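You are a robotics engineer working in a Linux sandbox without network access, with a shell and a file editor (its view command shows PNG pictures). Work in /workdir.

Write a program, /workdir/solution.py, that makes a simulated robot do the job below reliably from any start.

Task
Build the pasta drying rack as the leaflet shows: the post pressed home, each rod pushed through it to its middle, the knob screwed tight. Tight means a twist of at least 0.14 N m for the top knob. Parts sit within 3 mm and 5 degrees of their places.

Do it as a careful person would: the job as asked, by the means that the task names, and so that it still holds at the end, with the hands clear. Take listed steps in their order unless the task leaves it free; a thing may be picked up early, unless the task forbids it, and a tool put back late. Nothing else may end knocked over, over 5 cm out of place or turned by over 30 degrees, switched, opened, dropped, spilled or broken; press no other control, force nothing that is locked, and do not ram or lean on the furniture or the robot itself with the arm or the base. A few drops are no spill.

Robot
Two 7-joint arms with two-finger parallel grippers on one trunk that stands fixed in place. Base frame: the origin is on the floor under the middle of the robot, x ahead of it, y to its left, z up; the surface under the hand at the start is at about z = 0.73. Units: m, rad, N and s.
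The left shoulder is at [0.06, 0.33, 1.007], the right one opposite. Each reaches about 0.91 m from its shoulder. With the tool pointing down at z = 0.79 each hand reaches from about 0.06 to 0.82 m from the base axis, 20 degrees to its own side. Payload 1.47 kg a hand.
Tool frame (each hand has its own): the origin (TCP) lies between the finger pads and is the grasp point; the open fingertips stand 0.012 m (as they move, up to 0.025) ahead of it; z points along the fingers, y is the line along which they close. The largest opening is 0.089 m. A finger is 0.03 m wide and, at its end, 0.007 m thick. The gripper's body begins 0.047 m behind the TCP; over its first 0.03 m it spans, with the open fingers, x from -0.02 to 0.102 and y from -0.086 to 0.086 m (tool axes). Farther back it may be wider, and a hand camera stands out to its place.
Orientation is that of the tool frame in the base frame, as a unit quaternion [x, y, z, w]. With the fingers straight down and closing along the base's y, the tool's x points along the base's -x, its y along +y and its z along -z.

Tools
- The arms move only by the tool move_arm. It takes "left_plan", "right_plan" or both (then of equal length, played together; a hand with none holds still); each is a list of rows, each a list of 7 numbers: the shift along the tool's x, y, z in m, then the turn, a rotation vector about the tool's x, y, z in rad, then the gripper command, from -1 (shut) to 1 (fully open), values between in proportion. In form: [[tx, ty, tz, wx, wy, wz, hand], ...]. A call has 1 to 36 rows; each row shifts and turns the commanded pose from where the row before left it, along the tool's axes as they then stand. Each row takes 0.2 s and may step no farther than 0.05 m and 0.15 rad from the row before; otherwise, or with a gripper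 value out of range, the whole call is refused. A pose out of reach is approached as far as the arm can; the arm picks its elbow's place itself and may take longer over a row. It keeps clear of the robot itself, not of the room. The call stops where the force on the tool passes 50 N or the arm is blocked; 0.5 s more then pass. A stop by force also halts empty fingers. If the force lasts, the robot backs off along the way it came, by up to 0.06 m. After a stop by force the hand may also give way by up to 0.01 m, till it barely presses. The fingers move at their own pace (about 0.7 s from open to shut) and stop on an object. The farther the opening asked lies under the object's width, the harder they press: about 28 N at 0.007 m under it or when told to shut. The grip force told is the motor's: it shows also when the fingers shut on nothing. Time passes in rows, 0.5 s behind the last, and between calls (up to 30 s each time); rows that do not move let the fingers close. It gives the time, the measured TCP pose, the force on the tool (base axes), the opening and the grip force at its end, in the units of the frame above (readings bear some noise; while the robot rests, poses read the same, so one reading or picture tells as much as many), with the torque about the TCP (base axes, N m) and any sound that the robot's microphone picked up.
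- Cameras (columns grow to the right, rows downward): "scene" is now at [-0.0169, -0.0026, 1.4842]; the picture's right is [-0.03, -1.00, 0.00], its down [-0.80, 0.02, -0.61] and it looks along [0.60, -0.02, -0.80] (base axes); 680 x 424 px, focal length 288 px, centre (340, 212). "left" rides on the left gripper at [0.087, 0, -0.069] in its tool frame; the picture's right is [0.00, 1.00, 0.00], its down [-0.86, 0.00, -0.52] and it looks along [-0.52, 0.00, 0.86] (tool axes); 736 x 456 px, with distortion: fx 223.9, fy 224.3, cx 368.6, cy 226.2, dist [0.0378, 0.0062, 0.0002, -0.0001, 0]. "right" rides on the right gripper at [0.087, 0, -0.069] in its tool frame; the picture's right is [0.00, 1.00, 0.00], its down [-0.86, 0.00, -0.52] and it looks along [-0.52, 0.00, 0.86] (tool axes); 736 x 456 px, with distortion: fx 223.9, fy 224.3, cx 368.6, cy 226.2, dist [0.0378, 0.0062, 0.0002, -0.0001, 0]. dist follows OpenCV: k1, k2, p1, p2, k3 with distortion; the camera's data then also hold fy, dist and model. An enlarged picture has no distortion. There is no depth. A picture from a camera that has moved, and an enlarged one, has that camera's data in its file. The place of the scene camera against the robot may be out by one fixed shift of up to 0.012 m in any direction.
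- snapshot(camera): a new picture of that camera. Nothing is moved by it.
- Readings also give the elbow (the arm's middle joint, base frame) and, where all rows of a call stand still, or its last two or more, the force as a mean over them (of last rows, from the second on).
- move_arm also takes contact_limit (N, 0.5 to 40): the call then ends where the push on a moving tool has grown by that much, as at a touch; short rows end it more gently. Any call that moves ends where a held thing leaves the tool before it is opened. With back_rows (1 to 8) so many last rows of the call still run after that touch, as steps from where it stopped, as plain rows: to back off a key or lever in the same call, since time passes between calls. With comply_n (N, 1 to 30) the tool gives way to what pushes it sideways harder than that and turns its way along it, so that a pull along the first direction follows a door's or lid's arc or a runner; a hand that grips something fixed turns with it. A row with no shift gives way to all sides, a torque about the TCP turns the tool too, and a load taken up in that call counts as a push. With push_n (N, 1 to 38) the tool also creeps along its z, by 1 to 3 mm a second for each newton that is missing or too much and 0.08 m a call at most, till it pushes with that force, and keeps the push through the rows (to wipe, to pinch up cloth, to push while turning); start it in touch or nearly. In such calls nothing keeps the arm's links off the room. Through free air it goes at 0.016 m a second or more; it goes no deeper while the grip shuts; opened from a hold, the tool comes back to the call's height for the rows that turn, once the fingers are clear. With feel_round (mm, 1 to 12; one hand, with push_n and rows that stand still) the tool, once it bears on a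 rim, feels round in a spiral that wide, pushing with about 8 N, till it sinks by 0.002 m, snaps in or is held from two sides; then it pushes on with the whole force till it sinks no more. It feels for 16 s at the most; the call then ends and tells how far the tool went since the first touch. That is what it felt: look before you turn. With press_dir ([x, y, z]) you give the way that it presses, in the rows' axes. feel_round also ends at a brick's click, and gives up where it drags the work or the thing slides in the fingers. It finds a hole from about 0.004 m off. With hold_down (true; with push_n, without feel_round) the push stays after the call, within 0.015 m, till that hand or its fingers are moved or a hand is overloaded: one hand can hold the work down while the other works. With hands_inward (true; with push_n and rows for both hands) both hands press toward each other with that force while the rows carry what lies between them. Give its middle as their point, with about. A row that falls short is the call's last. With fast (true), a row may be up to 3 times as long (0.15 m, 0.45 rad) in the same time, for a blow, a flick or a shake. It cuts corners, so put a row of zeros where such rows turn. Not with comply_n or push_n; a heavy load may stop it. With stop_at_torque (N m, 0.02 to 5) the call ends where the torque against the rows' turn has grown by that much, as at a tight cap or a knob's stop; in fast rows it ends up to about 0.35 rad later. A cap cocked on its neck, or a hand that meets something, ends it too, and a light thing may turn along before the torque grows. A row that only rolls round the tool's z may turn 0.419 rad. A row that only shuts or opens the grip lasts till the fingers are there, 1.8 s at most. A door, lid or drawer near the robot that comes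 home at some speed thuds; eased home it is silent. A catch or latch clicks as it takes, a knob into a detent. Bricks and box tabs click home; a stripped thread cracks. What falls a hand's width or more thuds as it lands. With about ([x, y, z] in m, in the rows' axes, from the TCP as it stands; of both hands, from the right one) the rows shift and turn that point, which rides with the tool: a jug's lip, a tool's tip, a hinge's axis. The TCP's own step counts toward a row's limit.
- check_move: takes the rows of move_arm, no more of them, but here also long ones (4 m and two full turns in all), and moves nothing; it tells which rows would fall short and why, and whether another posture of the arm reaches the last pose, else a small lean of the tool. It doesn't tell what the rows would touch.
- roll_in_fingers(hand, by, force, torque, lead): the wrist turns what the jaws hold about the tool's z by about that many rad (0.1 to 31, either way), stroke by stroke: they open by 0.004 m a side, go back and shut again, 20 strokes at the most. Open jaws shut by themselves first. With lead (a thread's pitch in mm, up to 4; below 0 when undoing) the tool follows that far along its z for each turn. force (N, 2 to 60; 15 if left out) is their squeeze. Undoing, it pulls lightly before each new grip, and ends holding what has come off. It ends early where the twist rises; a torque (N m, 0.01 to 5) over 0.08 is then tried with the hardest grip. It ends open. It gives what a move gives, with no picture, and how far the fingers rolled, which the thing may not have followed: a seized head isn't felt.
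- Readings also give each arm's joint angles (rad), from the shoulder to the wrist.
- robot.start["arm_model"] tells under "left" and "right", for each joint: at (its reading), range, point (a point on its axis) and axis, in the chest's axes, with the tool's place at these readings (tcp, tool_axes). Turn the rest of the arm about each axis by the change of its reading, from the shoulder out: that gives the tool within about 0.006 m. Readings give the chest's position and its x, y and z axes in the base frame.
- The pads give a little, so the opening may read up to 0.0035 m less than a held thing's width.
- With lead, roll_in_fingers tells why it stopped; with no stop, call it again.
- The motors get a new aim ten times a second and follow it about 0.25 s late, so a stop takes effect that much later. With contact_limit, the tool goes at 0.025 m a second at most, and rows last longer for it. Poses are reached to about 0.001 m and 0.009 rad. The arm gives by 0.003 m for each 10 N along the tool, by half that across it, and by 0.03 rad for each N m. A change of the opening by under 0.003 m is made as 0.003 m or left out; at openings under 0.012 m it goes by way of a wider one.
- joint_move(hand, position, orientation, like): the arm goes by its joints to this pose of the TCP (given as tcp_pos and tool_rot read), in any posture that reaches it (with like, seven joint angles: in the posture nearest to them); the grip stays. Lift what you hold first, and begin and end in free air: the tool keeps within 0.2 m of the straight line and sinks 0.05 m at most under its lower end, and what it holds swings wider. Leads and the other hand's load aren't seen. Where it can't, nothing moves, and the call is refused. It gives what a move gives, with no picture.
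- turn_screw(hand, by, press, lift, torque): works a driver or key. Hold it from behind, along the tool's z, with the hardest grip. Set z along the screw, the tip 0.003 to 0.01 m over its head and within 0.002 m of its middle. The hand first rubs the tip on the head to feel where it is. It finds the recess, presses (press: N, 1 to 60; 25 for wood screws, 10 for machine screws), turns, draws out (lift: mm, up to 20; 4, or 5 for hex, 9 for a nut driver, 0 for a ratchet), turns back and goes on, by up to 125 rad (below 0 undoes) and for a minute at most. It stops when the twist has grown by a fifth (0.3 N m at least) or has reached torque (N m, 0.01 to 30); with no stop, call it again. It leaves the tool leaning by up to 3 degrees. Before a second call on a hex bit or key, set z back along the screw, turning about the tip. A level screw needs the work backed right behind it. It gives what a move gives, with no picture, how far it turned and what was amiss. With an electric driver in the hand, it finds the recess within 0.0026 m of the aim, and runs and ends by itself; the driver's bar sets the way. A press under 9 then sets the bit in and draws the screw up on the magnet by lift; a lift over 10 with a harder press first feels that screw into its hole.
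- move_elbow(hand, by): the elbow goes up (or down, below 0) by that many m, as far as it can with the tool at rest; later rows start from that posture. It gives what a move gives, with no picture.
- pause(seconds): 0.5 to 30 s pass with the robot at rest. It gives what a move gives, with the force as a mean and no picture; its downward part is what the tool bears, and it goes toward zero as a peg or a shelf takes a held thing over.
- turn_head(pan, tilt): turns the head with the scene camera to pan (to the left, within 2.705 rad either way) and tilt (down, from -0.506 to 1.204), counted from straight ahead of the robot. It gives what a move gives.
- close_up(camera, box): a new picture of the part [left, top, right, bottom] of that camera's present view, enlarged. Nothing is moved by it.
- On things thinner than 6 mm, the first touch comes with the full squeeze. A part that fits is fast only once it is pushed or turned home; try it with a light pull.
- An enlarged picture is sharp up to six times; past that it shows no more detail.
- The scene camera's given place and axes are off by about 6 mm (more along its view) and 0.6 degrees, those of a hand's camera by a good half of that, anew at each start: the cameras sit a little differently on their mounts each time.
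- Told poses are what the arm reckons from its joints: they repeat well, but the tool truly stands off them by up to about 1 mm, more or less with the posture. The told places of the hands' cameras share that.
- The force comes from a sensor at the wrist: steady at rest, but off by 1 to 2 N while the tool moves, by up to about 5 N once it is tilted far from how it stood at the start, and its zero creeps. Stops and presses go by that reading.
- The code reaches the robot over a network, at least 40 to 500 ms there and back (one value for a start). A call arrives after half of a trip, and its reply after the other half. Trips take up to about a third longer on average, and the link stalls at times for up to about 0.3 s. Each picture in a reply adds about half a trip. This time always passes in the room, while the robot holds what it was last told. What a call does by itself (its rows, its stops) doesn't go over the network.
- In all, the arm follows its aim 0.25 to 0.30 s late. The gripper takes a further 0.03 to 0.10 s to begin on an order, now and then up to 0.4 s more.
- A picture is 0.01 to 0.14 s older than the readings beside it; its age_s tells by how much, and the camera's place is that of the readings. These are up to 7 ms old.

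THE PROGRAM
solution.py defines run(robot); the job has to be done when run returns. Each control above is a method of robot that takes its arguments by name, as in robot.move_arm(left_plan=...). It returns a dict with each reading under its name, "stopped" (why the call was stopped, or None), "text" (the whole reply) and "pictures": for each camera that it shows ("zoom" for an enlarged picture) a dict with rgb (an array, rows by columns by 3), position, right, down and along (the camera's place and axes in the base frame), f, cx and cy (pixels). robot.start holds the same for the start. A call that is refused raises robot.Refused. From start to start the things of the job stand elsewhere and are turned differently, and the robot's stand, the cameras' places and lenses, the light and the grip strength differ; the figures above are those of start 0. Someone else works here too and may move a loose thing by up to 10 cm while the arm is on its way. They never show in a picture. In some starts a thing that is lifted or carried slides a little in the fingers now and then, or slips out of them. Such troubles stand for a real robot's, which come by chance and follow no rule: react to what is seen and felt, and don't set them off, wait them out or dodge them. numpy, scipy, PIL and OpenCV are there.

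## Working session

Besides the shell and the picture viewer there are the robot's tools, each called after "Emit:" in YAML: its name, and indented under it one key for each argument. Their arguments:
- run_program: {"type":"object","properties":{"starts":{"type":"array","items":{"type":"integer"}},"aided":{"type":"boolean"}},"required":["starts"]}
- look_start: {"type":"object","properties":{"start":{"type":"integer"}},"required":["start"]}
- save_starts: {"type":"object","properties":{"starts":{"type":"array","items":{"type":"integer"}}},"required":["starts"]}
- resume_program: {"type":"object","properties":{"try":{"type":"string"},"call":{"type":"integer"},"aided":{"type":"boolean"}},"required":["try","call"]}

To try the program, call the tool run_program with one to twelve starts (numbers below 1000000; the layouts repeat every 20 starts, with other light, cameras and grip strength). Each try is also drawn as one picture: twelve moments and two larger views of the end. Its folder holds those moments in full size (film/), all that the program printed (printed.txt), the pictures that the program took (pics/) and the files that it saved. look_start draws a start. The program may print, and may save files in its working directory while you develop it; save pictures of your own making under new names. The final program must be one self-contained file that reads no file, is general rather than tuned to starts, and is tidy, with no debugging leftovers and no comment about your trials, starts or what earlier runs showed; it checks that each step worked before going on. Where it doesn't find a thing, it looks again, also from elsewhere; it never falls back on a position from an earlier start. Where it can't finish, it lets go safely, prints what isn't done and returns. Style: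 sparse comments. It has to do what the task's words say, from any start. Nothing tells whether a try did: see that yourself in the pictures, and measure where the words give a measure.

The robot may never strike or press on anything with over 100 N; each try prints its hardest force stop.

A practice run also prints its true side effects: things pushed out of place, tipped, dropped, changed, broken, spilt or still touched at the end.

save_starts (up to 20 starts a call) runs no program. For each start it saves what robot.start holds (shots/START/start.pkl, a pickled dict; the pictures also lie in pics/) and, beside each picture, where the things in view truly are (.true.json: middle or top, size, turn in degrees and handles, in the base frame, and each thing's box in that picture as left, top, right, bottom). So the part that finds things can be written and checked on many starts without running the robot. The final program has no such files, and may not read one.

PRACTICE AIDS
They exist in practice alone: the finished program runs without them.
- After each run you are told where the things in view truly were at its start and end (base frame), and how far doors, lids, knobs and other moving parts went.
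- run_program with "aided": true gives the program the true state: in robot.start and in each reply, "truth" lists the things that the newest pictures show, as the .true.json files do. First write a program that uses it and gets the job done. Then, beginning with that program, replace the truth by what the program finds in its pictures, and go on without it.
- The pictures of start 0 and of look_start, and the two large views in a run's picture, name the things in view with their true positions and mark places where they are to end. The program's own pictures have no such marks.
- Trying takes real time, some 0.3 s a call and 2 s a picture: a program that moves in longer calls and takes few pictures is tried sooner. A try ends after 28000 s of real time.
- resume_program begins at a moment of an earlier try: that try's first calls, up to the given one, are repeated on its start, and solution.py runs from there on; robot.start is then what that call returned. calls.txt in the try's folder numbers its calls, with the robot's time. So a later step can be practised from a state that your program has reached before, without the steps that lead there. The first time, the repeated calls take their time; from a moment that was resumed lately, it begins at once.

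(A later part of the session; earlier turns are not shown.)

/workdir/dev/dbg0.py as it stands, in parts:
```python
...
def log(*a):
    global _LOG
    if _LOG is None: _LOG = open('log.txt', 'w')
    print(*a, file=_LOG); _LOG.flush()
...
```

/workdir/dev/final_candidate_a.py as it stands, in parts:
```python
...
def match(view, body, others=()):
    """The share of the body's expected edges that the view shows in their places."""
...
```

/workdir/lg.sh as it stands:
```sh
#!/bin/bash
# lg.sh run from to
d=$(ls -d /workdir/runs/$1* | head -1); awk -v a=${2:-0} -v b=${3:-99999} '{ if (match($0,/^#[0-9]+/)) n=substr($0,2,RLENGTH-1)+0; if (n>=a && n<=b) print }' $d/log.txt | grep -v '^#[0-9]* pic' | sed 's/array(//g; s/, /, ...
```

View /workdir/runs/033_start119/film.png

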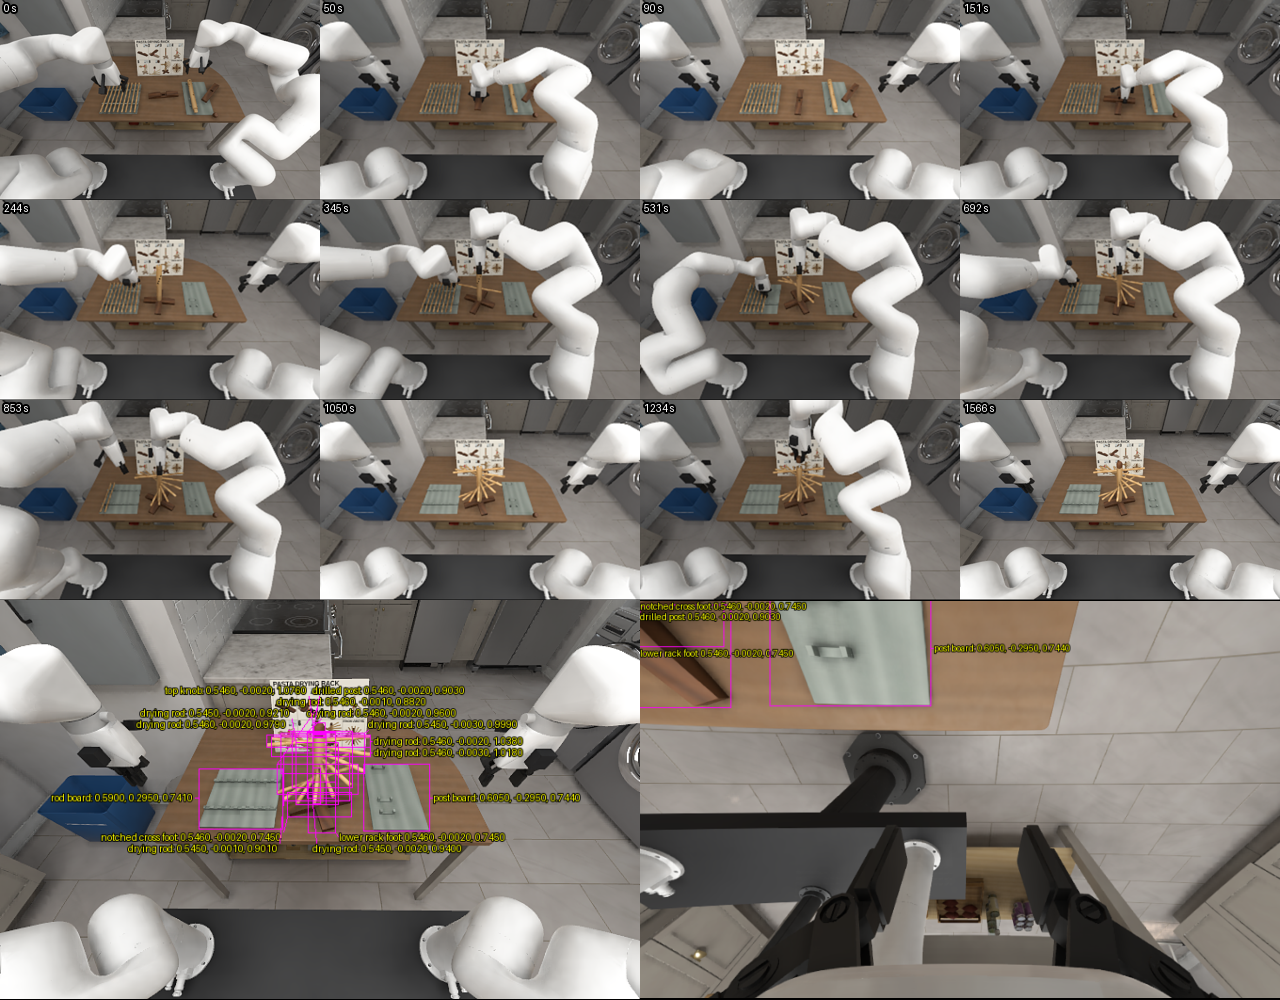

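```bash
cd /workdir; for s in 112 113 114 115 116 117 118 119 120 121 122 123; do echo "== $s"; grep "roll_in_fingers" runs/033_start$s/log.txt | sed 's/ p=.*ey=[-0-9.]*//' | cut -c1-330 | tail -3; done
```

```text
== 112
#649 t=1202.3 roll_in_fingers R n=0 by=15.71 torque=0.1 lead=1.0 ['fingers rolled: 15.708', 'strokes: 7']
#650 t=1238.2 roll_in_fingers R n=0 by=15.71 torque=0.1 lead=1.0 ['fingers rolled: 5.794', 'strokes: 5', 'stopped: the twist at the wrist rose to the torque asked for']
#653 t=1251.5 roll_in_fingers R n=0 by=1.0 torque=0.22 lead=1.0 ['fingers rolled: 0.017', 'strokes: 2', 'stopped: the twist at the wrist rose to the torque asked for']
== 113
#730 t=1259.7 roll_in_fingers R n=0 by=15.71 torque=0.1 lead=1.0 ['fingers rolled: 15.708', 'strokes: 6']
#731 t=1295.2 roll_in_fingers R n=0 by=15.71 torque=0.1 lead=1.0 ['fingers rolled: 5.742', 'strokes: 4', 'stopped: the twist at the wrist rose to the torque asked for']
#734 t=1308.1 roll_in_fingers R n=0 by=1.0 torque=0.22 lead=1.0 ['fingers rolled: 0.017', 'strokes: 2', 'stopped: the twist at the wrist rose to the torque asked for']
== 114
#683 t=1254.9 roll_in_fingers R n=0 by=15.71 torque=0.1 lead=1.0 ['fingers rolled: 15.708', 'strokes: 7']
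#684 t=1291.5 roll_in_fingers R n=0 by=15.71 torque=0.1 lead=1.0 ['fingers rolled: 6.248', 'strokes: 5', 'stopped: the twist at the wrist rose to the torque asked for']
#687 t=1305.0 roll_in_fingers R n=0 by=1.0 torque=0.22 lead=1.0 ['fingers rolled: 0.017', 'strokes: 2', 'stopped: the twist at the wrist rose to the torque asked for']
== 115
#670 t=1314.6 roll_in_fingers R n=0 by=15.71 torque=0.1 lead=1.0 ['fingers rolled: 15.708', 'strokes: 7']
#671 t=1351.7 roll_in_fingers R n=0 by=15.71 torque=0.1 lead=1.0 ['fingers rolled: 5.777', 'strokes: 5', 'stopped: the twist at the wrist rose to the torque asked for']
#674 t=1365.5 roll_in_fingers R n=0 by=1.0 torque=0.22 lead=1.0 ['fingers rolled: 0.017', 'strokes: 2', 'stopped: the twist at the wrist rose to the torque asked for']
== 116
#687 t=1284.3 roll_in_fingers R n=0 by=15.71 torque=0.1 lead=1.0 ['fingers rolled: 15.708', 'strokes: 7']
#688 t=1321.6 roll_in_fingers R n=0 by=15.71 torque=0.1 lead=1.0 ['fingers rolled: 6.056', 'strokes: 5', 'stopped: the twist at the wrist rose to the torque asked for']
#691 t=1335.1 roll_in_fingers R n=0 by=1.0 torque=0.22 lead=1.0 ['fingers rolled: 0.017', 'strokes: 2', 'stopped: the twist at the wrist rose to the torque asked for']
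== 117
#645 t=1162.8 roll_in_fingers R n=0 by=15.71 torque=0.1 lead=1.0 ['fingers rolled: 15.708', 'strokes: 7']
#646 t=1201.4 roll_in_fingers R n=0 by=15.71 torque=0.1 lead=1.0 ['fingers rolled: 5.847', 'strokes: 5', 'stopped: the twist at the wrist rose to the torque asked for']
#649 t=1214.8 roll_in_fingers R n=0 by=1.0 torque=0.22 lead=1.0 ['fingers rolled: 0.017', 'strokes: 2', 'stopped: the twist at the wrist rose to the torque asked for']
== 118
#661 t=1465.2 roll_in_fingers R n=0 by=15.71 torque=0.1 lead=1.0 ['fingers rolled: 15.708', 'strokes: 7']
#662 t=1502.5 roll_in_fingers R n=0 by=15.71 torque=0.1 lead=1.0 ['fingers rolled: 5.62', 'strokes: 5', 'stopped: the twist at the wrist rose to the torque asked for']
#665 t=1516.8 roll_in_fingers R n=0 by=1.0 torque=0.22 lead=1.0 ['fingers rolled: 0.017', 'strokes: 2', 'stopped: the twist at the wrist rose to the torque asked for']
== 119
#777 t=1483.3 roll_in_fingers R n=0 by=15.71 torque=0.1 lead=1.0 ['fingers rolled: 15.708', 'strokes: 7']
#778 t=1519.8 roll_in_fingers R n=0 by=15.71 torque=0.1 lead=1.0 ['fingers rolled: 5.637', 'strokes: 5', 'stopped: the twist at the wrist rose to the torque asked for']
#781 t=1533.6 roll_in_fingers R n=0 by=1.0 torque=0.22 lead=1.0 ['fingers rolled: 0.017', 'strokes: 2', 'stopped: the twist at the wrist rose to the torque asked for']
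== 120
#677 t=1142.5 roll_in_fingers R n=0 by=15.71 torque=0.1 lead=1.0 ['fingers rolled: 15.708', 'strokes: 7']
#678 t=1179.6 roll_in_fingers R n=0 by=15.71 torque=0.1 lead=1.0 ['fingers rolled: 5.341', 'strokes: 5', 'stopped: the twist at the wrist rose to the torque asked for']
#681 t=1192.7 roll_in_fingers R n=0 by=1.0 torque=0.22 lead=1.0 ['fingers rolled: 0.017', 'strokes: 2', 'stopped: the twist at the wrist rose to the torque asked for']
== 121
#642 t=1116.1 roll_in_fingers R n=0 by=15.71 torque=0.1 lead=1.0 ['fingers rolled: 15.708', 'strokes: 6']
#643 t=1152.3 roll_in_fingers R n=0 by=15.71 torque=0.1 lead=1.0 ['fingers rolled: 5.882', 'strokes: 4', 'stopped: the twist at the wrist rose to the torque asked for']
#646 t=1166.6 roll_in_fingers R n=0 by=1.0 torque=0.22 lead=1.0 ['fingers rolled: 0.279', 'strokes: 2', 'stopped: the twist at the wrist rose to the torque asked for']
== 122
#718 t=1245.2 roll_in_fingers R n=0 by=15.71 torque=0.1 lead=1.0 ['fingers rolled: 15.708', 'strokes: 7']
#719 t=1281.4 roll_in_fingers R n=0 by=15.71 torque=0.1 lead=1.0 ['fingers rolled: 5.952', 'strokes: 5', 'stopped: the twist at the wrist rose to the torque asked for']
#722 t=1294.3 roll_in_fingers R n=0 by=1.0 torque=0.22 lead=1.0 ['fingers rolled: 0.017', 'strokes: 2', 'stopped: the twist at the wrist rose to the torque asked for']
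== 123
#671 t=1197.5 roll_in_fingers R n=0 by=15.71 torque=0.1 lead=1.0 ['fingers rolled: 15.708', 'strokes: 7']
#672 t=1234.6 roll_in_fingers R n=0 by=15.71 torque=0.1 lead=1.0 ['fingers rolled: 5.62', 'strokes: 5', 'stopped: the twist at the wrist rose to the torque asked for']
#675 t=1248.0 roll_in_fingers R n=0 by=1.0 torque=0.22 lead=1.0 ['fingers rolled: 0.017', 'strokes: 2', 'stopped: the twist at the wrist rose to the torque asked for']
```

```bash
cd /workdir; grep "== step 15" runs/033_start119/log.txt; n=$(grep "== step 15" runs/033_start119/log.txt | sed 's/.*call \([0-9]*\).*/\1/'); ./lg.sh 033_start119 $n $((n+115)) 190 | grep -v "route\|pause\|check ok\|^ d[0-9]*$"
```

```text
== step 15 screw the knob tight after call 600 cpu 72 wall 1881
 find rack [545.27 -1.23 729.44 -0.01 0.02 17.92]
 d074 rack [[0.89,0.91,0.77]]
== step 15 screw the knob tight after call 600 cpu 72 wall 1881
 recognise knob far [ 0.4241 -0.3961 0.7485] axis [-0.4 -0. 0.92] share 0.93
 recognise knob far [0.3611 0.1524 0.7479] axis [ 0.03 1. -0.04] share 0.56
 recognise knob far [0.3551 0.1818 0.7587] axis [-0.41 0.17 0.9 ] share 0.50
#607 t=1068.7 R n=6 p=[0.4042,-0.3969,0.8761] F=[0.0,-0.2,-0.4] T=[0.01,0.02,-0.02] op=0.0493/0.0 q=[0.9,-0.4,-1.1,2.5,-0.4,1.0,0.1] ey=-0.42 
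 recognise knob hand [ 0.4263 -0.3947 0.7523] axis [-0.28 -0.01 0.96] share 0.83
 examine knob ([ 430.6 ,-394.48, 737.9 , 0.71, -16.48, -0.01]),[ 0.4263,-0.3947, 0.7523]))
#611 t=1071.9 R n=5 p=[0.404,-0.3909,0.833] F=[1.0,0.7,0.1] T=[-0.12,0.16,-0.05] op=0.0493/0.0 q=[0.6,-0.4,-0.9,2.8,-0.8,0.4,0.6] ey=-0.41 
#613 t=1076.6 R n=5 contact_limit=6 p=[0.4216,-0.3941,0.7659] F=[1.2,0.8,0.2] T=[-0.14,0.19,-0.05] op=0.0493/0.0 q=[1.5,-0.4,-1.9,2.7,-1.5,0.3,1.1] ey=-0.46 
#614 t=1078.0 R n=1 p=[0.4214,-0.3942,0.7656] F=[1.03,0.89,-0.13] T=[-0.16,0.15,-0.06] op=0.0333/27.8 q=[1.5,-0.4,-1.9,2.7,-1.5,0.3,1.1] ey=-0.46 
 take True [ 422.81 -394.04 766.66 175.68 -15.56 27.16]
 d079 take [[0.86],[0.83]]
 held [ 0.3 -1.34 29.17 -175.88 14.42 0.68]
#616 t=1081.0 R n=10 p=[0.4704,-0.24,0.8077] F=[1.2,1.0,-0.4] T=[-0.17,0.17,-0.07] op=0.0333/28.4 q=[2.0,-0.2,-1.9,2.6,-0.9,0.3,1.1] ey=-0.36 
#618 t=1087.2 R n=25 p=[0.5455,-0.0016,1.1213] F=[0.4,0.5,0.0] T=[-0.09,0.06,-0.02] op=0.0333/27.8 q=[1.1,0.6,-0.9,0.9,0.5,1.8,1.0] ey=-0.18 
#619 t=1088.4 R n=2 p=[0.5443,-0.002,1.1237] F=[0.5,0.1,-0.3] T=[-0.05,0.09,-0.03] op=0.0333/27.6 q=[1.0,0.6,-0.9,0.9,0.5,1.8,1.0] ey=-0.18 
 in hand [-0.9 -0.64 -0.9 -0.34 -1.58 -0.01]
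 d080 inhand [[0.85]]
#621 t=1090.6 R n=4 contact_limit=8 p=[0.5455,-0.0027,1.1113] F=[0.32,0.21,-0.56] T=[0.0,0.02,-0.03] op=0.0333/27.6 q=[1.1,0.6,-0.9,1.0,0.4,1.7,1.0] ey=-0.18 
 trim [ 0.46 0.6 0.25 -0.33 0.1 -0.08]
#623 t=1094.2 L n=13 p=[0.4425,0.1457,1.1429] F=[-0.35,-0.6,0.58] T=[0.03,-0.12,0.08] op=0.0104/0.0 q=[1.1,-0.5,-0.7,2.0,0.1,1.3,0.6] ey=0.42 
#624 t=1095.6 L n=3 p=[0.4415,0.145,1.1413] F=[-0.57,-0.12,0.5] T=[0.05,-0.07,0.05] op=0.0104/0.1 q=[1.1,-0.5,-0.6,2.0,0.1,1.3,0.6] ey=0.42 
 sight: held moved [ 0.01 0.54 -0.17 -0.17 -3.79 -0.01] rack [545.34 -0.97 729. 0.03 0.03 17.97]
 d081 sight [[0.0,0.68,0.84,0.78],[0.0,0.0,0.91,0.88],[0.91,0.94,0.8,0.82]]
#628 t=1098.8 R n=3 contact_limit=8 p=[0.5452,-0.0025,1.1064] F=[0.4,0.23,-0.34] T=[-0.04,0.06,-0.02] op=0.0333/27.3 q=[1.1,0.6,-0.9,1.0,0.5,1.7,0.9] ey=-0.18 
 trim [-0.11 0.17 -0.14 -0.33 0.1 -0.08]
 sight: held moved [ 0.38 -0. -0.11 0.08 -0.34 0. ] rack [545.24 -0.82 729.09 0.04 0.05 17.94]
 d082 sight [[0.0,0.68,0.85,0.81],[0.0,0.0,0.91,0.89],[0.89,0.91,0.75,0.82]]
#633 t=1103.1 L n=1 p=[0.4415,0.145,1.1413] F=[-0.38,-0.1,0.62] T=[0.05,-0.09,0.06] op=0.0304/0.0 q=[1.1,-0.5,-0.6,2.0,0.1,1.3,0.6] ey=0.42 
#634 t=1104.2 L n=2 p=[0.4383,0.1702,1.195] F=[-0.8,-0.5,0.2] T=[0.07,-0.14,0.08] op=0.0304/0.0 q=[1.1,-0.4,-0.7,1.8,0.1,1.4,0.6] ey=0.42 
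#636 t=1107.2 L n=8 p=[0.3903,0.4508,1.0485] F=[0.0,-0.1,0.1] T=[0.0,-0.05,0.02] op=0.0304/0.2 q=[0.8,-0.7,-0.8,2.2,-0.5,1.5,0.1] ey=0.47 
#638 t=1111.2 R n=5 contact_limit=10 p=[0.5452,-0.0031,1.1553] F=[0.2,0.2,-0.6] T=[-0.05,0.04,-0.01] op=0.0333/27.9 q=[0.9,0.7,-0.8,0.6,0.6,2.0,1.0] ey=-0.19 
#640 t=1142.8 R n=22 contact_limit=10 p=[0.422,-0.3937,0.8057] F=[0.9,0.9,-0.6] T=[-0.15,0.12,-0.06] op=0.0333/27.8 q=[1.2,-1.1,-1.5,2.7,-1.6,1.0,1.0] ey=-0.58 
#641 t=1146.0 R n=13 contact_limit=4 p=[0.4221,-0.3929,0.7656] F=[0.4,1.4,0.1] T=[-0.14,0.13,-0.06] op=0.0333/28.0 q=[1.2,-1.1,-1.7,2.7,-1.7,0.9,1.1] ey=-0.59 ['stopped in row 12 (right hand
#642 t=1147.2 R n=1 p=[0.4222,-0.3931,0.7656] F=[0.91,1.04,-0.11] T=[-0.14,0.13,-0.06] op=0.0413/0.0 q=[1.2,-1.1,-1.7,2.7,-1.7,0.9,1.1] ey=-0.59 
#643 t=1148.5 R n=2 p=[0.4035,-0.3901,0.8228] F=[0.9,1.1,0.1] T=[-0.17,0.14,-0.07] op=0.0413/0.0 q=[1.0,-1.1,-1.4,2.8,-1.5,1.0,1.0] ey=-0.58 
#645 t=1151.4 R n=9 p=[0.39,-0.449,1.0501] F=[0.3,-0.2,-0.2] T=[0.02,0.06,-0.01] op=0.0413/0.0 q=[1.1,-1.0,-0.9,2.2,-0.7,1.7,0.4] ey=-0.56 
#646 t=1152.8 joint_move R n=0 p=[0.3902,-0.4498,1.0499] F=[0.1,0.1,-0.2] T=[-0.04,0.03,-0.01] op=0.0413/0.1 q=[0.8,-0.7,-0.8,2.2,-0.5,1.5,0.2] ey=-0.48 
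 find rack [545.2 -0.8 729.63 0.01 0.02 17.92]
 d083 rack [[0.89,0.91,0.79]]
 recognise knob far [ 0.4243 -0.3952 0.7489] axis [-0.4 -0. 0.91] share 0.93
 recognise knob far [0.3567 0.1497 0.7558] axis [ 0.02 -1. -0.07] share 0.56
 recognise knob far [0.3568 0.1827 0.7556] axis [-0.01 1. -0.02] share 0.55
#654 t=1160.3 R n=6 p=[0.4045,-0.3949,0.8778] F=[-0.3,-0.8,-0.4] T=[0.09,-0.01,-0.03] op=0.0493/0.1 q=[1.0,-0.5,-1.1,2.5,-0.5,1.0,0.2] ey=-0.46 
 recognise knob hand [ 0.4258 -0.3942 0.7511] axis [-0.41 0. 0.91] share 0.93
 examine knob ([ 431.97,-394.23, 737.4 , -0.54, -24.24, 2.36]),[ 0.4258,-0.3942, 0.7511]))
#658 t=1163.9 R n=5 p=[0.3935,-0.3929,0.829] F=[1.6,1.8,-0.1] T=[-0.25,0.23,-0.12] op=0.0493/0.1 q=[0.6,-0.5,-1.1,2.9,-1.2,0.2,0.6] ey=-0.43 
#660 t=1168.0 R n=4 contact_limit=6 p=[0.4223,-0.393,0.765] F=[1.2,1.3,-0.1] T=[-0.2,0.17,-0.09] op=0.0493/0.0 q=[0.5,0.3,-1.0,2.8,-1.1,-0.5,0.7] ey=-0.32 
#661 t=1169.2 R n=1 p=[0.4223,-0.3929,0.7651] F=[1.07,1.3,-0.23] T=[-0.18,0.13,-0.09] op=0.032/27.8 q=[0.5,0.3,-1.0,2.8,-1.1,-0.5,0.7] ey=-0.32 
 take True [ 421.16 -394.18 764.97 -175.96 0.1 -37.82]
 d088 take [[0.93],[0.94]]
 held [ -3.14 1.4 29.21 179.74 -3.85 -0.03]
#663 t=1172.5 R n=10 p=[0.4698,-0.2379,0.8097] F=[1.4,1.0,-0.5] T=[-0.15,0.18,-0.07] op=0.032/27.4 q=[1.2,0.4,-1.2,2.4,-2.2,-0.3,2.4] ey=-0.24 
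#664 check right hand would fall short: row 4,5,6 (row 4: joint 6,7 at its end (1 is at the shoulder); short by 0.046 m and 0.14 rad; another posture of the arm reaches the last pose) 6
#665 check right hand would fall short: row 4,5,6,7 (row 4: joint 6,7 at its end (1 is at the shoulder); short by 0.057 m and 0.175 rad; another posture of the arm reaches the last pose) 7
#667 t=1176.7 R n=13 p=[0.3902,-0.4497,1.0495] F=[0.2,0.7,-1.1] T=[-0.11,0.05,-0.01] op=0.032/27.9 q=[0.8,0.4,-1.6,1.7,-2.7,-1.4,2.4] ey=-0.28 
#668 joint_move REFUSED it found no way there; nothing moved
#669 check right hand would fall short: row 3,4,5 (row 3: joint 6,7 at its end (1 is at the shoulder); short by 0.159 m and 0.192 rad; another posture of the arm reaches the last pose) 5
#670 check right hand would fall short: row 2,3,4,5,6 (row 2: joint 5,6,7 at its end (1 is at the shoulder); short by 0.07 m and 0.105 rad; another posture of the arm reaches the last pose) 
#671 joint_move REFUSED it found no way there; nothing moved
#672 check right hand would fall short: row 3,4,5 (row 3: joint 6,7 at its end (1 is at the shoulder); short by 0.159 m and 0.192 rad; another posture of the arm reaches the last pose) 5
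#673 check right hand would fall short: row 2,3,4,5,6 (row 2: joint 5,6,7 at its end (1 is at the shoulder); short by 0.07 m and 0.105 rad; another posture of the arm reaches the last pose) 
 TROUBLE in travel the right hand found no way
#676 t=1183.8 R n=5 contact_limit=10 p=[0.3902,-0.4502,1.099] F=[0.0,0.3,-0.8] T=[-0.07,0.03,-0.01] op=0.032/28.2 q=[0.8,0.4,-1.6,1.6,-2.7,-1.6,2.4] ey=-0.29 
#678 t=1199.2 R n=13 contact_limit=10 p=[0.421,-0.3956,0.8042] F=[1.1,1.1,-0.3] T=[-0.16,0.18,-0.07] op=0.032/27.2 q=[0.7,0.1,-1.2,2.6,-1.8,-0.3,1.4] ey=-0.34 
#679 t=1202.4 R n=13 contact_limit=4 p=[0.4214,-0.3954,0.7648] F=[1.4,1.3,0.2] T=[-0.19,0.17,-0.09] op=0.032/27.8 q=[0.6,0.3,-1.1,2.8,-1.1,-0.5,0.8] ey=-0.30 ['stopped in row 12 (right hand)
#680 t=1203.6 R n=1 p=[0.4216,-0.3954,0.7649] F=[1.08,1.38,-0.23] T=[-0.24,0.15,-0.11] op=0.04/0.1 q=[0.6,0.3,-1.1,2.8,-1.1,-0.5,0.8] ey=-0.30 
#681 t=1204.8 R n=2 p=[0.3969,-0.3955,0.8194] F=[1.6,1.5,0.2] T=[-0.22,0.25,-0.12] op=0.04/0.0 q=[0.6,-0.4,-1.2,2.9,-1.3,0.1,0.7] ey=-0.42 
#683 t=1207.9 R n=10 p=[0.3898,-0.4503,1.0502] F=[0.2,0.1,-0.3] T=[-0.04,0.05,-0.01] op=0.04/0.0 q=[0.8,-0.7,-0.8,2.2,-0.5,1.5,0.1] ey=-0.47 
 find rack [545.31 -0.94 729.7 0.02 0.03 17.95]
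 d089 rack [[0.89,0.93,0.79]]
 recognise knob far [ 0.4235 -0.3965 0.7492] axis [-0.39 0. 0.92] share 0.94
 recognise knob far [0.3532 0.1796 0.7626] axis [-0.43 0.26 0.87] share 0.52
 recognise knob far [0.3571 0.1509 0.7554] axis [-0.01 1. 0. ] share 0.60
#691 t=1215.4 R n=6 p=[0.4034,-0.3968,0.8782] F=[0.1,0.1,-0.2] T=[-0.05,0.04,0.0] op=0.0493/0.1 q=[1.0,-0.5,-1.1,2.5,-0.5,1.0,0.2] ey=-0.44 
 recognise knob hand [ 0.426 -0.3955 0.7522] axis [-0.3 -0.01 0.96] share 0.85
 examine knob ([ 430.47,-395.33, 737.92, 0.47, -17.22, 0.01]),[ 0.426 ,-0.3955, 0.7522]))
#695 t=1218.7 R n=5 p=[0.4034,-0.391,0.8342] F=[0.7,1.5,-0.2] T=[-0.22,0.1,-0.08] op=0.0493/0.0 q=[0.6,-0.4,-1.0,2.8,-0.9,0.4,0.6] ey=-0.42 
#697 t=1223.3 R n=5 contact_limit=6 p=[0.422,-0.395,0.766] F=[0.9,1.0,-0.3] T=[-0.16,0.13,-0.06] op=0.0493/0.1 q=[1.4,-0.4,-1.9,2.7,-1.6,0.3,1.2] ey=-0.47 
#698 t=1224.7 R n=1 p=[0.4219,-0.395,0.7662] F=[1.09,1.13,0.0] T=[-0.22,0.2,-0.08] op=0.0333/27.3 q=[1.4,-0.4,-1.9,2.7,-1.6,0.3,1.2] ey=-0.47 
 take True [ 421.96 -394.98 766.28 175.34 -15.75 29.31]
 d094 take [[0.84],[0.83]]
 held [ -1.42 -0.8 29.7 -176.13 15.25 0.3 ]
#700 t=1227.5 R n=9 p=[0.4718,-0.2391,0.811] F=[0.9,1.3,-0.5] T=[-0.19,0.13,-0.08] op=0.0333/28.0 q=[2.0,-0.1,-1.9,2.6,-0.9,0.3,1.1] ey=-0.35 
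#702 t=1233.6 R n=24 p=[0.547,-0.0029,1.1263] F=[0.1,0.0,-0.6] T=[-0.03,0.03,-0.01] op=0.0333/28.0 q=[1.0,0.6,-0.9,0.9,0.5,1.8,1.0] ey=-0.18 
#703 t=1234.8 R n=2 p=[0.546,-0.0021,1.1249] F=[0.1,0.0,-0.2] T=[-0.04,0.04,-0.01] op=0.0333/27.4 q=[1.0,0.6,-0.9,0.9,0.5,1.8,1.0] ey=-0.18 
 in hand [-0.1 -0.04 -0.87 -0.01 -3.45 -0. ]
 d095 inhand [[0.85]]
#705 t=1237.0 R n=4 contact_limit=8 p=[0.546,-0.0028,1.1122] F=[0.0,0.38,-0.61] T=[-0.07,0.0,-0.01] op=0.0333/27.7 q=[1.1,0.6,-0.9,1.0,0.4,1.7,1.0] ey=-0.18 
 trim [-0.1 0.43 0.07 0.14 0.08 -0.19]
#707 t=1240.7 L n=13 p=[0.4409,0.1446,1.1408] F=[-0.3,-1.07,0.47] T=[0.08,-0.08,0.05] op=0.0104/0.2 q=[1.0,-0.4,-0.6,2.0,0.1,1.3,0.5] ey=0.42 
 sight: held moved [-0.73 0.4 -0.14 -0.15 -0.03 -0.01] rack [545.22 -0.89 729.2 0.06 0.03 17.97]
 d096 sight [[0.0,0.73,0.84,0.83],[0.0,0.0,0.91,0.86],[0.9,0.94,0.77,0.89]]
#711 t=1244.0 R n=3 contact_limit=8 p=[0.5471,-0.0034,1.1068] F=[-0.01,0.21,-0.46] T=[-0.05,0.04,-0.01] op=0.0333/28.2 q=[1.1,0.6,-0.9,1.0,0.4,1.7,1.0] ey=-0.18 
 trim [ 0.33 -0.15 0.15 0.14 0.08 -0.19]
 sight: held moved [-0.06 -0.16 0.08 0. -0.03 0. ] rack [545.12 -0.66 729.22 0.05 0.04 17.96]
 d097 sight [[0.0,0.64,0.82,0.83],[0.0,0.0,0.89,0.89],[0.9,0.92,0.76,0.86]]
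```

```bash
cd /workdir; for f in runs/02[3-9]*/log.txt runs/03*/log.txt; do grep -H -B6 "joint_move REFUSED" $f | grep -E "REFUSED|q=\[" | cut -c1-250 | sed 's/F=.*op=/op=/; s/runs.//; s/.log.txt//' | tail -3; done | head -60; echo; cat runs/02[6-9]*/log.txt runs/03*/log.txt | grep -c "joint_move [RL] "
```

```text
023_start35-#398 t=555.4  R n=1  p=[0.4804, -0.2515, 0.7673] op=0.032/27.9 q=[1.0, 0.3, -0.7, 2.5, 0.9, 0.2, -0.7] ey=-0.24 
023_start35-#400 t=561.0  R n=20  p=[0.3906, -0.4496, 1.0489] op=0.032/28.0 q=[2.2, 0.5, -2.7, 2.2, 0.2, 1.4, -0.6] ey=-0.23 
023_start35:#401 joint_move REFUSED it found no way there; nothing moved
026_start57-#616 t=1007.0  L n=2  p=[0.4648, 0.1457, 1.1845] op=0.0485/0.0 q=[2.4, 0.3, -2.3, 1.6, 0.4, 1.6, 2.2] ey=0.26 
026_start57-#618 t=1010.9  L n=15  p=[0.3886, 0.4496, 1.0502] op=0.0485/0.0 q=[2.2, 0.5, -2.7, 2.2, 0.2, 1.4, -0.6] ey=0.24 
026_start57:#619 joint_move REFUSED it found no way there; nothing moved
029_start72-#617 t=1004.6  R n=1  p=[0.5504, -0.2309, 0.7653] op=0.0329/27.8 q=[2.5, -0.7, -2.3, 2.1, -0.6, 0.8, 1.7] ey=-0.42 
029_start72-#619 t=1010.6  R n=24  p=[0.3882, -0.4501, 1.0497] op=0.0329/28.1 q=[2.1, 0.5, -2.6, 2.2, 0.3, 1.4, -0.6] ey=-0.22 
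029_start72:#620 joint_move REFUSED it found no way there; nothing moved
033_start119-#667 t=1176.7  R n=13  p=[0.3902, -0.4497, 1.0495] op=0.032/27.9 q=[0.8, 0.4, -1.6, 1.7, -2.7, -1.4, 2.4] ey=-0.28 
033_start119:#668 joint_move REFUSED it found no way there; nothing moved
033_start119:#671 joint_move REFUSED it found no way there; nothing moved

623
```

```bash
cd /workdir; for f in runs/02[67]*/log.txt runs/033*/log.txt; do echo -n "$f "; awk '/== step 15/{on=1} on && /recognise knob hand|held \[|in hand|sight: held/ {print}' $f | sed 's/rack \[.*//; s/recognise knob hand \[[^]]*\]//; s/  */ /g' | head -4 | tr '\n' ';' | cut -c1-260; echo; done; cat dev/ds.py | head -60
```

```text
runs/026_start40/log.txt 
runs/026_start41/log.txt  axis [ 0. -0. 1.] share 0.93; held [ 1.68 -0.48 29.11 -169.69 -59.5 0.36]; in hand [ 0.3 -0.35 0.03 0.37 0.18 0. ]; sight: held moved [ 0.31 0.37 -0.17 -0.01 -0.01 0. ] ;

runs/026_start43/log.txt  axis [-0. 0. 1.] share 0.91; held [ -0.22 -0.63 30.49 -178.2 23.92 0.25]; in hand [-0.77 -0.35 0.29 -0.28 0.32 0. ]; sight: held moved [-0.67 0.69 -1.04 0.3 -0.32 -0. ] ;

runs/026_start46/log.txt  axis [ 0. -0. 1.] share 0.88; held [ 0.36 -0.16 30.54 179.57 10.98 -0.3 ]; in hand [-0.47 -0.18 0.23 -0.01 -0.02 -0. ]; sight: held moved [-1.42 0.31 -1.94 0.1 -0.15 -0. ] ;

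runs/026_start47/log.txt  axis [ 0. -0. 1.] share 0.90; held [ -0.46 -0.09 30.22 -176.19 35.6 -0.54]; in hand [ 0. -0.76 0.22 -0.29 0.26 0.02]; sight: held moved [ 0.65 -0.82 -0.59 -0.04 -0.36 0. ] ;

runs/026_start50/log.txt  axis [-0.03 0.01 1. ] share 0.81; held [ 0.82 -0.57 30.36 177.97 -22.52 -2.68]; in hand [-0.32 -0.36 -0.33 0.19 0.02 0. ]; sight: held moved [-0.16 -0.39 0.46 -0.14 -0.01 -0. ] ;

runs/026_start52/log.txt  axis [0. 0. 1.] share 0.90; held [ 0.85 0.19 30.07 179.25 -10.96 -0.32];

runs/026_start53/log.txt 
runs/026_start56/log.txt 
runs/026_start57/log.txt  axis [-0. -0. 1.] share 0.93; held [ 0.65 -1.01 29.09 -177.06 30.74 0.44]; in hand [-0.47 -0.88 0.31 0.45 -0.02 0. ]; sight: held moved [ 0.83 -0.49 -0.5 -0.36 -0.17 0.01] ;

runs/026_start58/log.txt 
runs/026_start59/log.txt  axis [-0.34 -0. 0.94] share 0.82; held [ -0.79 0.42 29.72 179.79 0.85 -0.59]; in hand [-0.09 -0.1 0.22 0.03 -0.1 0. ]; sight: held moved [ 0.54 0.33 -0.63 0.18 -0.06 0. ] ;

runs/027_start100/log.txt  axis [-0.34 -0. 0.94] share 0.87; held [ -2.18 -0.39 29.76 -179.7 -1.46 -0.11]; in hand [ 0.86 -1. 0.36 -0.18 -0.69 -0. ]; sight: held moved [-0.06 0.19 -0.86 -0.16 0.15 -0. ] ;

runs/027_start101/log.txt  axis [-0. -0. 1.] share 0.92; held [ -0.51 -0.73 30.13 -169.54 -59.45 0.04]; in hand [ 0.77 -0.93 0.05 -0.54 -0.41 0. ]; sight: held moved [ 0.42 -1.07 -0.18 -0.04 0.04 0. ] ;

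runs/027_start102/log.txt 
runs/027_start103/log.txt  axis [0. 0. 1.] share 0.93; held [ 0.86 1.83 30.64 178.09 -23.72 -0.09]; in hand [ 1.07 1.53 -0.15 -0.11 -0.02 -0. ]; sight: held moved [0.42 0.43 0.38 0.14 0.06 0. ] ;

runs/027_start104/log.txt 
runs/027_start105/log.txt  axis [-0. -0. 1.] share 0.93; held [ 0.42 1.24 30.33 178.9 -17.44 -0.3 ]; in hand [ 0.91 0.42 -0.24 -0.18 0.05 -0. ]; sight: held moved [ 0.01 -0.44 -0.17 -0.03 0.09 0. ] ;

runs/027_start106/log.txt  axis [-0. -0. 1.] share 0.93; held [ 0.34 1.17 29.8 -179.39 -10.97 0.12]; in hand [ 0.47 1.05 -0.45 -0.43 -0.04 -0. ]; sight: held moved [-0.15 -0.19 -0.24 0.03 0.3 0. ] ;

runs/027_start107/log.txt  axis [ 0. -0. 1.] share 0.91; held [ 0.39 -0.69 29.09 -176.35 35.81 0.06]; in hand [-0.07 -1.51 0.3 -0.12 -0.03 -0. ]; sight: held moved [-0.03 -0.46 -0.47 -0.06 -0.14 0. ] ;

runs/027_start108/log.txt  axis [0. 0. 1.] share 0.93; held [ -0.16 1.04 30.21 178.95 16.89 -0.2 ]; in hand [-0.46 1.03 0.1 -0.11 -0.03 -0. ]; sight: held moved [ 0.44 0.26 0.29 0.19 -0.12 0. ] ;

runs/027_start109/log.txt  axis [-0. -0. 1.] share 0.91; held [ -0.63 1.33 31.64 172.51 -50.5 -0.53]; in hand [ 0.65 1.14 0.03 -0.28 0.26 -0. ]; sight: held moved [-0.19 -0.49 -0.52 0.09 -0.15 0. ] ;

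runs/027_start110/log.txt  axis [0.87 0.49 0.04] share 0.48; axis [ 0.98 -0. -0.18] share 0.29; axis [0. 1. 0.01] share 0.38; axis [ 0. -0. 1.] share 0.94;

runs/027_start111/log.txt  axis [-0.39 -0. 0.92] share 0.91; held [ -1.67 -0.03 30.32 -179.79 0.13 0.22]; in hand [ 0.37 -0.35 0.41 0.04 0.11 0. ]; sight: held moved [-0.3 -0.23 -0.46 -0.17 -0.22 0. ] ;

runs/033_start112/log.txt  axis [-0. -0. 1.] share 0.93; held [ 0.67 0.09 29.53 -179.61 10.8 0.37]; in hand [-0.3 -0.53 -0.09 -0.33 0.21 -0. ]; sight: held moved [-0.32 -0.83 -0.01 0.23 -0.06 -0. ] ;

runs/033_start113/log.txt  axis [-0. -0. 1.] share 0.94; held [ 0.26 0.11 29.87 -178.38 22.66 -0.27]; in hand [ 0.21 -0.8 -0.14 -0.22 0.04 0. ]; sight: held moved [-0.64 0.2 -0.51 -0.04 -0.01 -0. ] ;

runs/033_start114/log.txt  axis [-0. -0. 1.] share 0.93; held [ 0.59 -0.04 29.67 177.46 -30.06 -0.34]; in hand [-0.37 0.17 -0.44 -0.11 -0.18 -0. ]; sight: held moved [-0.08 -0.75 0.25 -0.25 0.34 0. ] ;

runs/033_start115/log.txt  axis [-0. -0. 1.] share 0.93; held [ -4.94 0.22 29.09 176.64 16.64 22.32]; axis [-0. -0.01 1. ] share 0.93; held [ -0.74 0.22 29.74 -175.25 39.9 0. ];

runs/033_start116/log.txt  axis [-0. 0. 1.] share 0.92; held [ -5.56 -1.4 28.85 -178.04 5.2 -22.46]; axis [-0. -0. 1.] share 0.92; held [ 0.2 -0.44 30.71 -171.34 54.3 0.14];

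runs/033_start117/log.txt  axis [-0. -0. 1.] share 0.93; held [ 0.08 -1.91 30.78 -176.97 31.08 0.31]; in hand [-0.53 -2.13 -0.16 0.2 -0.01 -0. ]; sight: held moved [ 0.12 -0.3 -0.56 -0.02 -0.01 0. ] ;

runs/033_start118/log.txt  axis [-0. 0. 1.] share 0.92; held [ 0.28 0.07 29.89 178.74 -21.24 -0.15]; in hand [ 0.05 0.07 0.09 -0.01 0.05 0.01]; sight: held moved [-0.42 -0.43 -0.3 -0.19 -0.08 0. ] ;

runs/033_start119/log.txt  axis [-0.28 -0.01 0.96] share 0.83; held [ 0.3 -1.34 29.17 -175.88 14.42 0.68]; in hand [-0.9 -0.64 -0.9 -0.34 -1.58 -0.01]; sight: held moved [ 0.01 0.54 -0.17 -0.17 -3.79 -0.01] ;

runs/033_start120/log.txt  axis [-0.42 0. 0.91] share 0.91; held [ -0.96 -0.54 30.12 179.98 -0. -0.23]; in hand [-0.14 -0.38 0.34 -0.01 0.29 -0. ]; sight: held moved [ 0.31 0.7 -0.02 0.01 -0.03 -0. ] ;

runs/033_start121/log.txt  axis [0. 0. 1.] share 0.92; held [ 0.18 0.89 29.76 169.62 59.3 -0.31]; in hand [-0.32 0.78 0.19 0.29 -0.08 0. ]; sight: held moved [-0.07 -0.31 -0.35 -0.23 -0. -0. ] ;

runs/033_start122/log.txt  axis [-0. -0. 1.] share 0.94; held [ -0.11 -0.88 29.28 -177.4 28.76 0.59]; in hand [ 0.05 -0.55 0.25 0.13 -0.04 0. ]; sight: held moved [ 0.54 -0.57 -1.99 -0.33 -0.34 -0. ] ;

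runs/033_start123/log.txt  axis [-0. -0. 1.] share 0.92; held [ -0.24 0.82 30.71 -178.13 23.55 -0.01]; in hand [ 0.17 0.5 0.27 -0.52 0.24 0. ]; sight: held moved [-0.25 0.48 -0.4 0.16 0.04 0. ] ;

import re,sys,glob,json,pickle,numpy as np,cv2,importlib.util,copy
def load_mod(path='/workdir/solution.py'):
    spec=importlib.util.spec_from_file_location('solution',path); m=importlib.util.module_from_spec(spec); sys.modules['solution']=m; spec.loader.exec_module(m); return m
def job_of(m,path):
    class U(pickle.Unpickler):
        def persistent_load(s,k): return None if k=='robot' else getattr(m,k)
        def find_class(s,mod,name):
            if hasattr(m,name) and not mod.startswith(('numpy','builtins','scipy')): return getattr(m,name)
            return super().find_class(mod,name)
    return U(open(path,'rb')).load()
def pic_of(d,k,_c={}):
    if d not in _c: _c[d]=sorted(glob.glob(d+'/pics/*_zoom.png'),key=lambda f:int(f.split('/')[-1].split('_')[0]))
    f=_c[d][k-1]; p=json.load(open(f[:-3]+'json')); p['rgb']=cv2.imread(f)[...,::-1].copy(); return p
def nums(s): return np.array(re.findall(r'-?\d+\.?\d*(?:e[-+]\d+)?',s),float)
def offsets(m,runs):
    "yields (tag, job, k, [(name,pic)], true offset, logged offset)"
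    for d in runs:
        pics=[];step=0
        cks=sorted(glob.glob(d+'/ck*.pkl'))
        for l in open(d+'/log.txt'):
            x=re.match(r'#(\d+) pic(\d+) (\w+)',l)
            if x: pics.append((x.group(3),int(x.group(2)))); call=x.group(1)
            if l.startswith('== step'): step=int(l.split()[2])
            x=re.match(r'  rod offset (\d) \[(.*?)\] at \[(.*?)\] rack \[(.*?)\] true \[(.*?)\]',l)
            if x and step+1<len(cks):
                k=int(x.group(1)); job=job_of(m,cks[step+1]); r=nums(x.group(4))
                job.rack.T=m.pose(r[:3]/1000,m.rot(r[3:]*m.DEG))
                rod=job.rods[k]; axis=m.chain(rod.frames[:2])
                true=(nums(x.group(5))-axis[:3,3])@axis[:3,2]
                yield d[-10:]+'#'+call,job,k,[(n,pic_of(d,i)) for n,i in pics[-2:]],true,nums(x.group(2))[2]/1000
def view_of(m,job,name,pic,left=None):
    e=job.eyes
    stance=m.Frame(m.camera_pose(pic)@m.inv(e.nominal[name]),0.5*m.MM,0.001)
    hands=[m.Body(m.Gripper(0.036),m.Frame(m.pose(job.post_top()-0.012*m.EZ,m.down(m.ENTRY-m.PI))))]
    if left is not None: hands.append(m.Body(m.Gripper(0.028),m.Frame(m.camera_pose(left)@m.inv(e.nominal['left']))))
    return m.View(pic,[stance,e.mount[name]],e.table[name],[*hands,*job.rods.values()])
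```

```bash
cd /workdir; python3 - <<'EOF'
import re,glob,numpy as np
first=[];acc=[];fin=[];n=[]
for f in sorted(glob.glob('runs/033*/log.txt')):
    seq={};step=0;allr=[]
    for l in open(f):
        if l.startswith('== step'): step=int(l.split()[2])
        x=re.match(r'  rod offset (\d) \[(.*?)\]',l)
        if x and 4<=step<=12: seq.setdefault(int(x.group(1)),[]).append(float(x.group(2).split()[2]))
        x=re.match(r'  all rods \[(.*?)\]',l)
        if x: allr.append([float(v) for v in x.group(1).split()])
    for k in range(9):
        s=seq[k]; first.append(s[1]); acc.append(s[-1]); fin.append(allr[0][k]); n.append(len(s))
first,acc,fin=map(lambda a:np.array(a).reshape(-1,9),(first,acc,fin))
np.set_printoptions(precision=2,suppress=True,linewidth=200)
print('first',first.mean(),first.std(),first.mean(0)); print('acc',acc.mean(),acc.std(),acc.mean(0)); print('fin',fin.mean(),fin.std(),fin.mean(0)); print('fin-acc',(fin-acc).mean(),(fin-acc).std()); print(np.bincount(n)); print(np.sort(first.ravel()))
EOF
grep -n "pic\|recognise knob hand" runs/033_start119/log.txt | grep -B1 "recognise knob hand"; grep -n "pic\|recognise knob hand" runs/026_start59/log.txt runs/027_start100/log.txt| grep -B1 "recognise knob hand"
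```

```text
first -0.12925925925925924 0.49855477002086984 [ 0.13  0.04 -0.12 -0.13  0.06 -0.05 -0.36 -0.57 -0.15]
acc -0.1137962962962963 0.4687092552022079 [ 0.13  0.04 -0.12 -0.13  0.06 -0.05 -0.36 -0.43 -0.15]
fin -0.5083333333333333 0.5813657292196636 [-0.55 -0.6  -0.9  -0.76 -0.43 -0.38 -0.49 -0.41 -0.07]
fin-acc -0.39453703703703696 0.4404509142770817
[  0   0 107   1]
[-1.89 -1.12 -1.   -0.95 -0.95 -0.86 -0.85 -0.83 -0.82 -0.82 -0.79 -0.79 -0.79 -0.78 -0.67 -0.66 -0.63 -0.61 -0.59 -0.56 -0.55 -0.54 -0.54 -0.53 -0.47 -0.47 -0.46 -0.46 -0.44 -0.43 -0.42 -0.42 -0.39
 -0.38 -0.37 -0.37 -0.36 -0.36 -0.3  -0.27 -0.26 -0.26 -0.24 -0.24 -0.23 -0.21 -0.21 -0.2  -0.17 -0.14 -0.14 -0.14 -0.13 -0.13 -0.12 -0.11 -0.11 -0.1  -0.06 -0.04 -0.04 -0.03 -0.03 -0.01  0.    0.05
  0.05  0.06  0.06  0.07  0.08  0.09  0.11  0.11  0.13  0.15  0.15  0.18  0.18  0.19  0.19  0.21  0.22  0.24  0.25  0.26  0.28  0.28  0.28  0.29  0.31  0.31  0.31  0.38  0.38  0.41  0.46  0.49  0.49
  0.5   0.61  0.71  0.72  0.79  0.82  0.85  0.97  1.21]
895:#609 pic190 right
896:  recognise knob hand [ 0.4263 -0.3947  0.7523] axis [-0.28 -0.01  0.96] share 0.83
--
976:#656 pic206 right
977:  recognise knob hand [ 0.4258 -0.3942  0.7511] axis [-0.41  0.    0.91] share 0.93
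--
1044:#693 pic215 right
1045:  recognise knob hand [ 0.426  -0.3955  0.7522] axis [-0.3  -0.01  0.96] share 0.85
--
1125:#740 pic231 right
1126:  recognise knob hand [ 0.4252 -0.396   0.7507] axis [-0.38 -0.    0.92] share 0.93
runs/026_start59/log.txt:911:#620 pic192 right
runs/026_start59/log.txt:912:  recognise knob hand [ 0.4258 -0.3947  0.752 ] axis [-0.34 -0.    0.94] share 0.82
--
runs/027_start100/log.txt:942:#641 pic195 right
runs/027_start100/log.txt:943:  recognise knob hand [ 0.4266 -0.3879  0.7524] axis [-0.34 -0.    0.94] share 0.87
```

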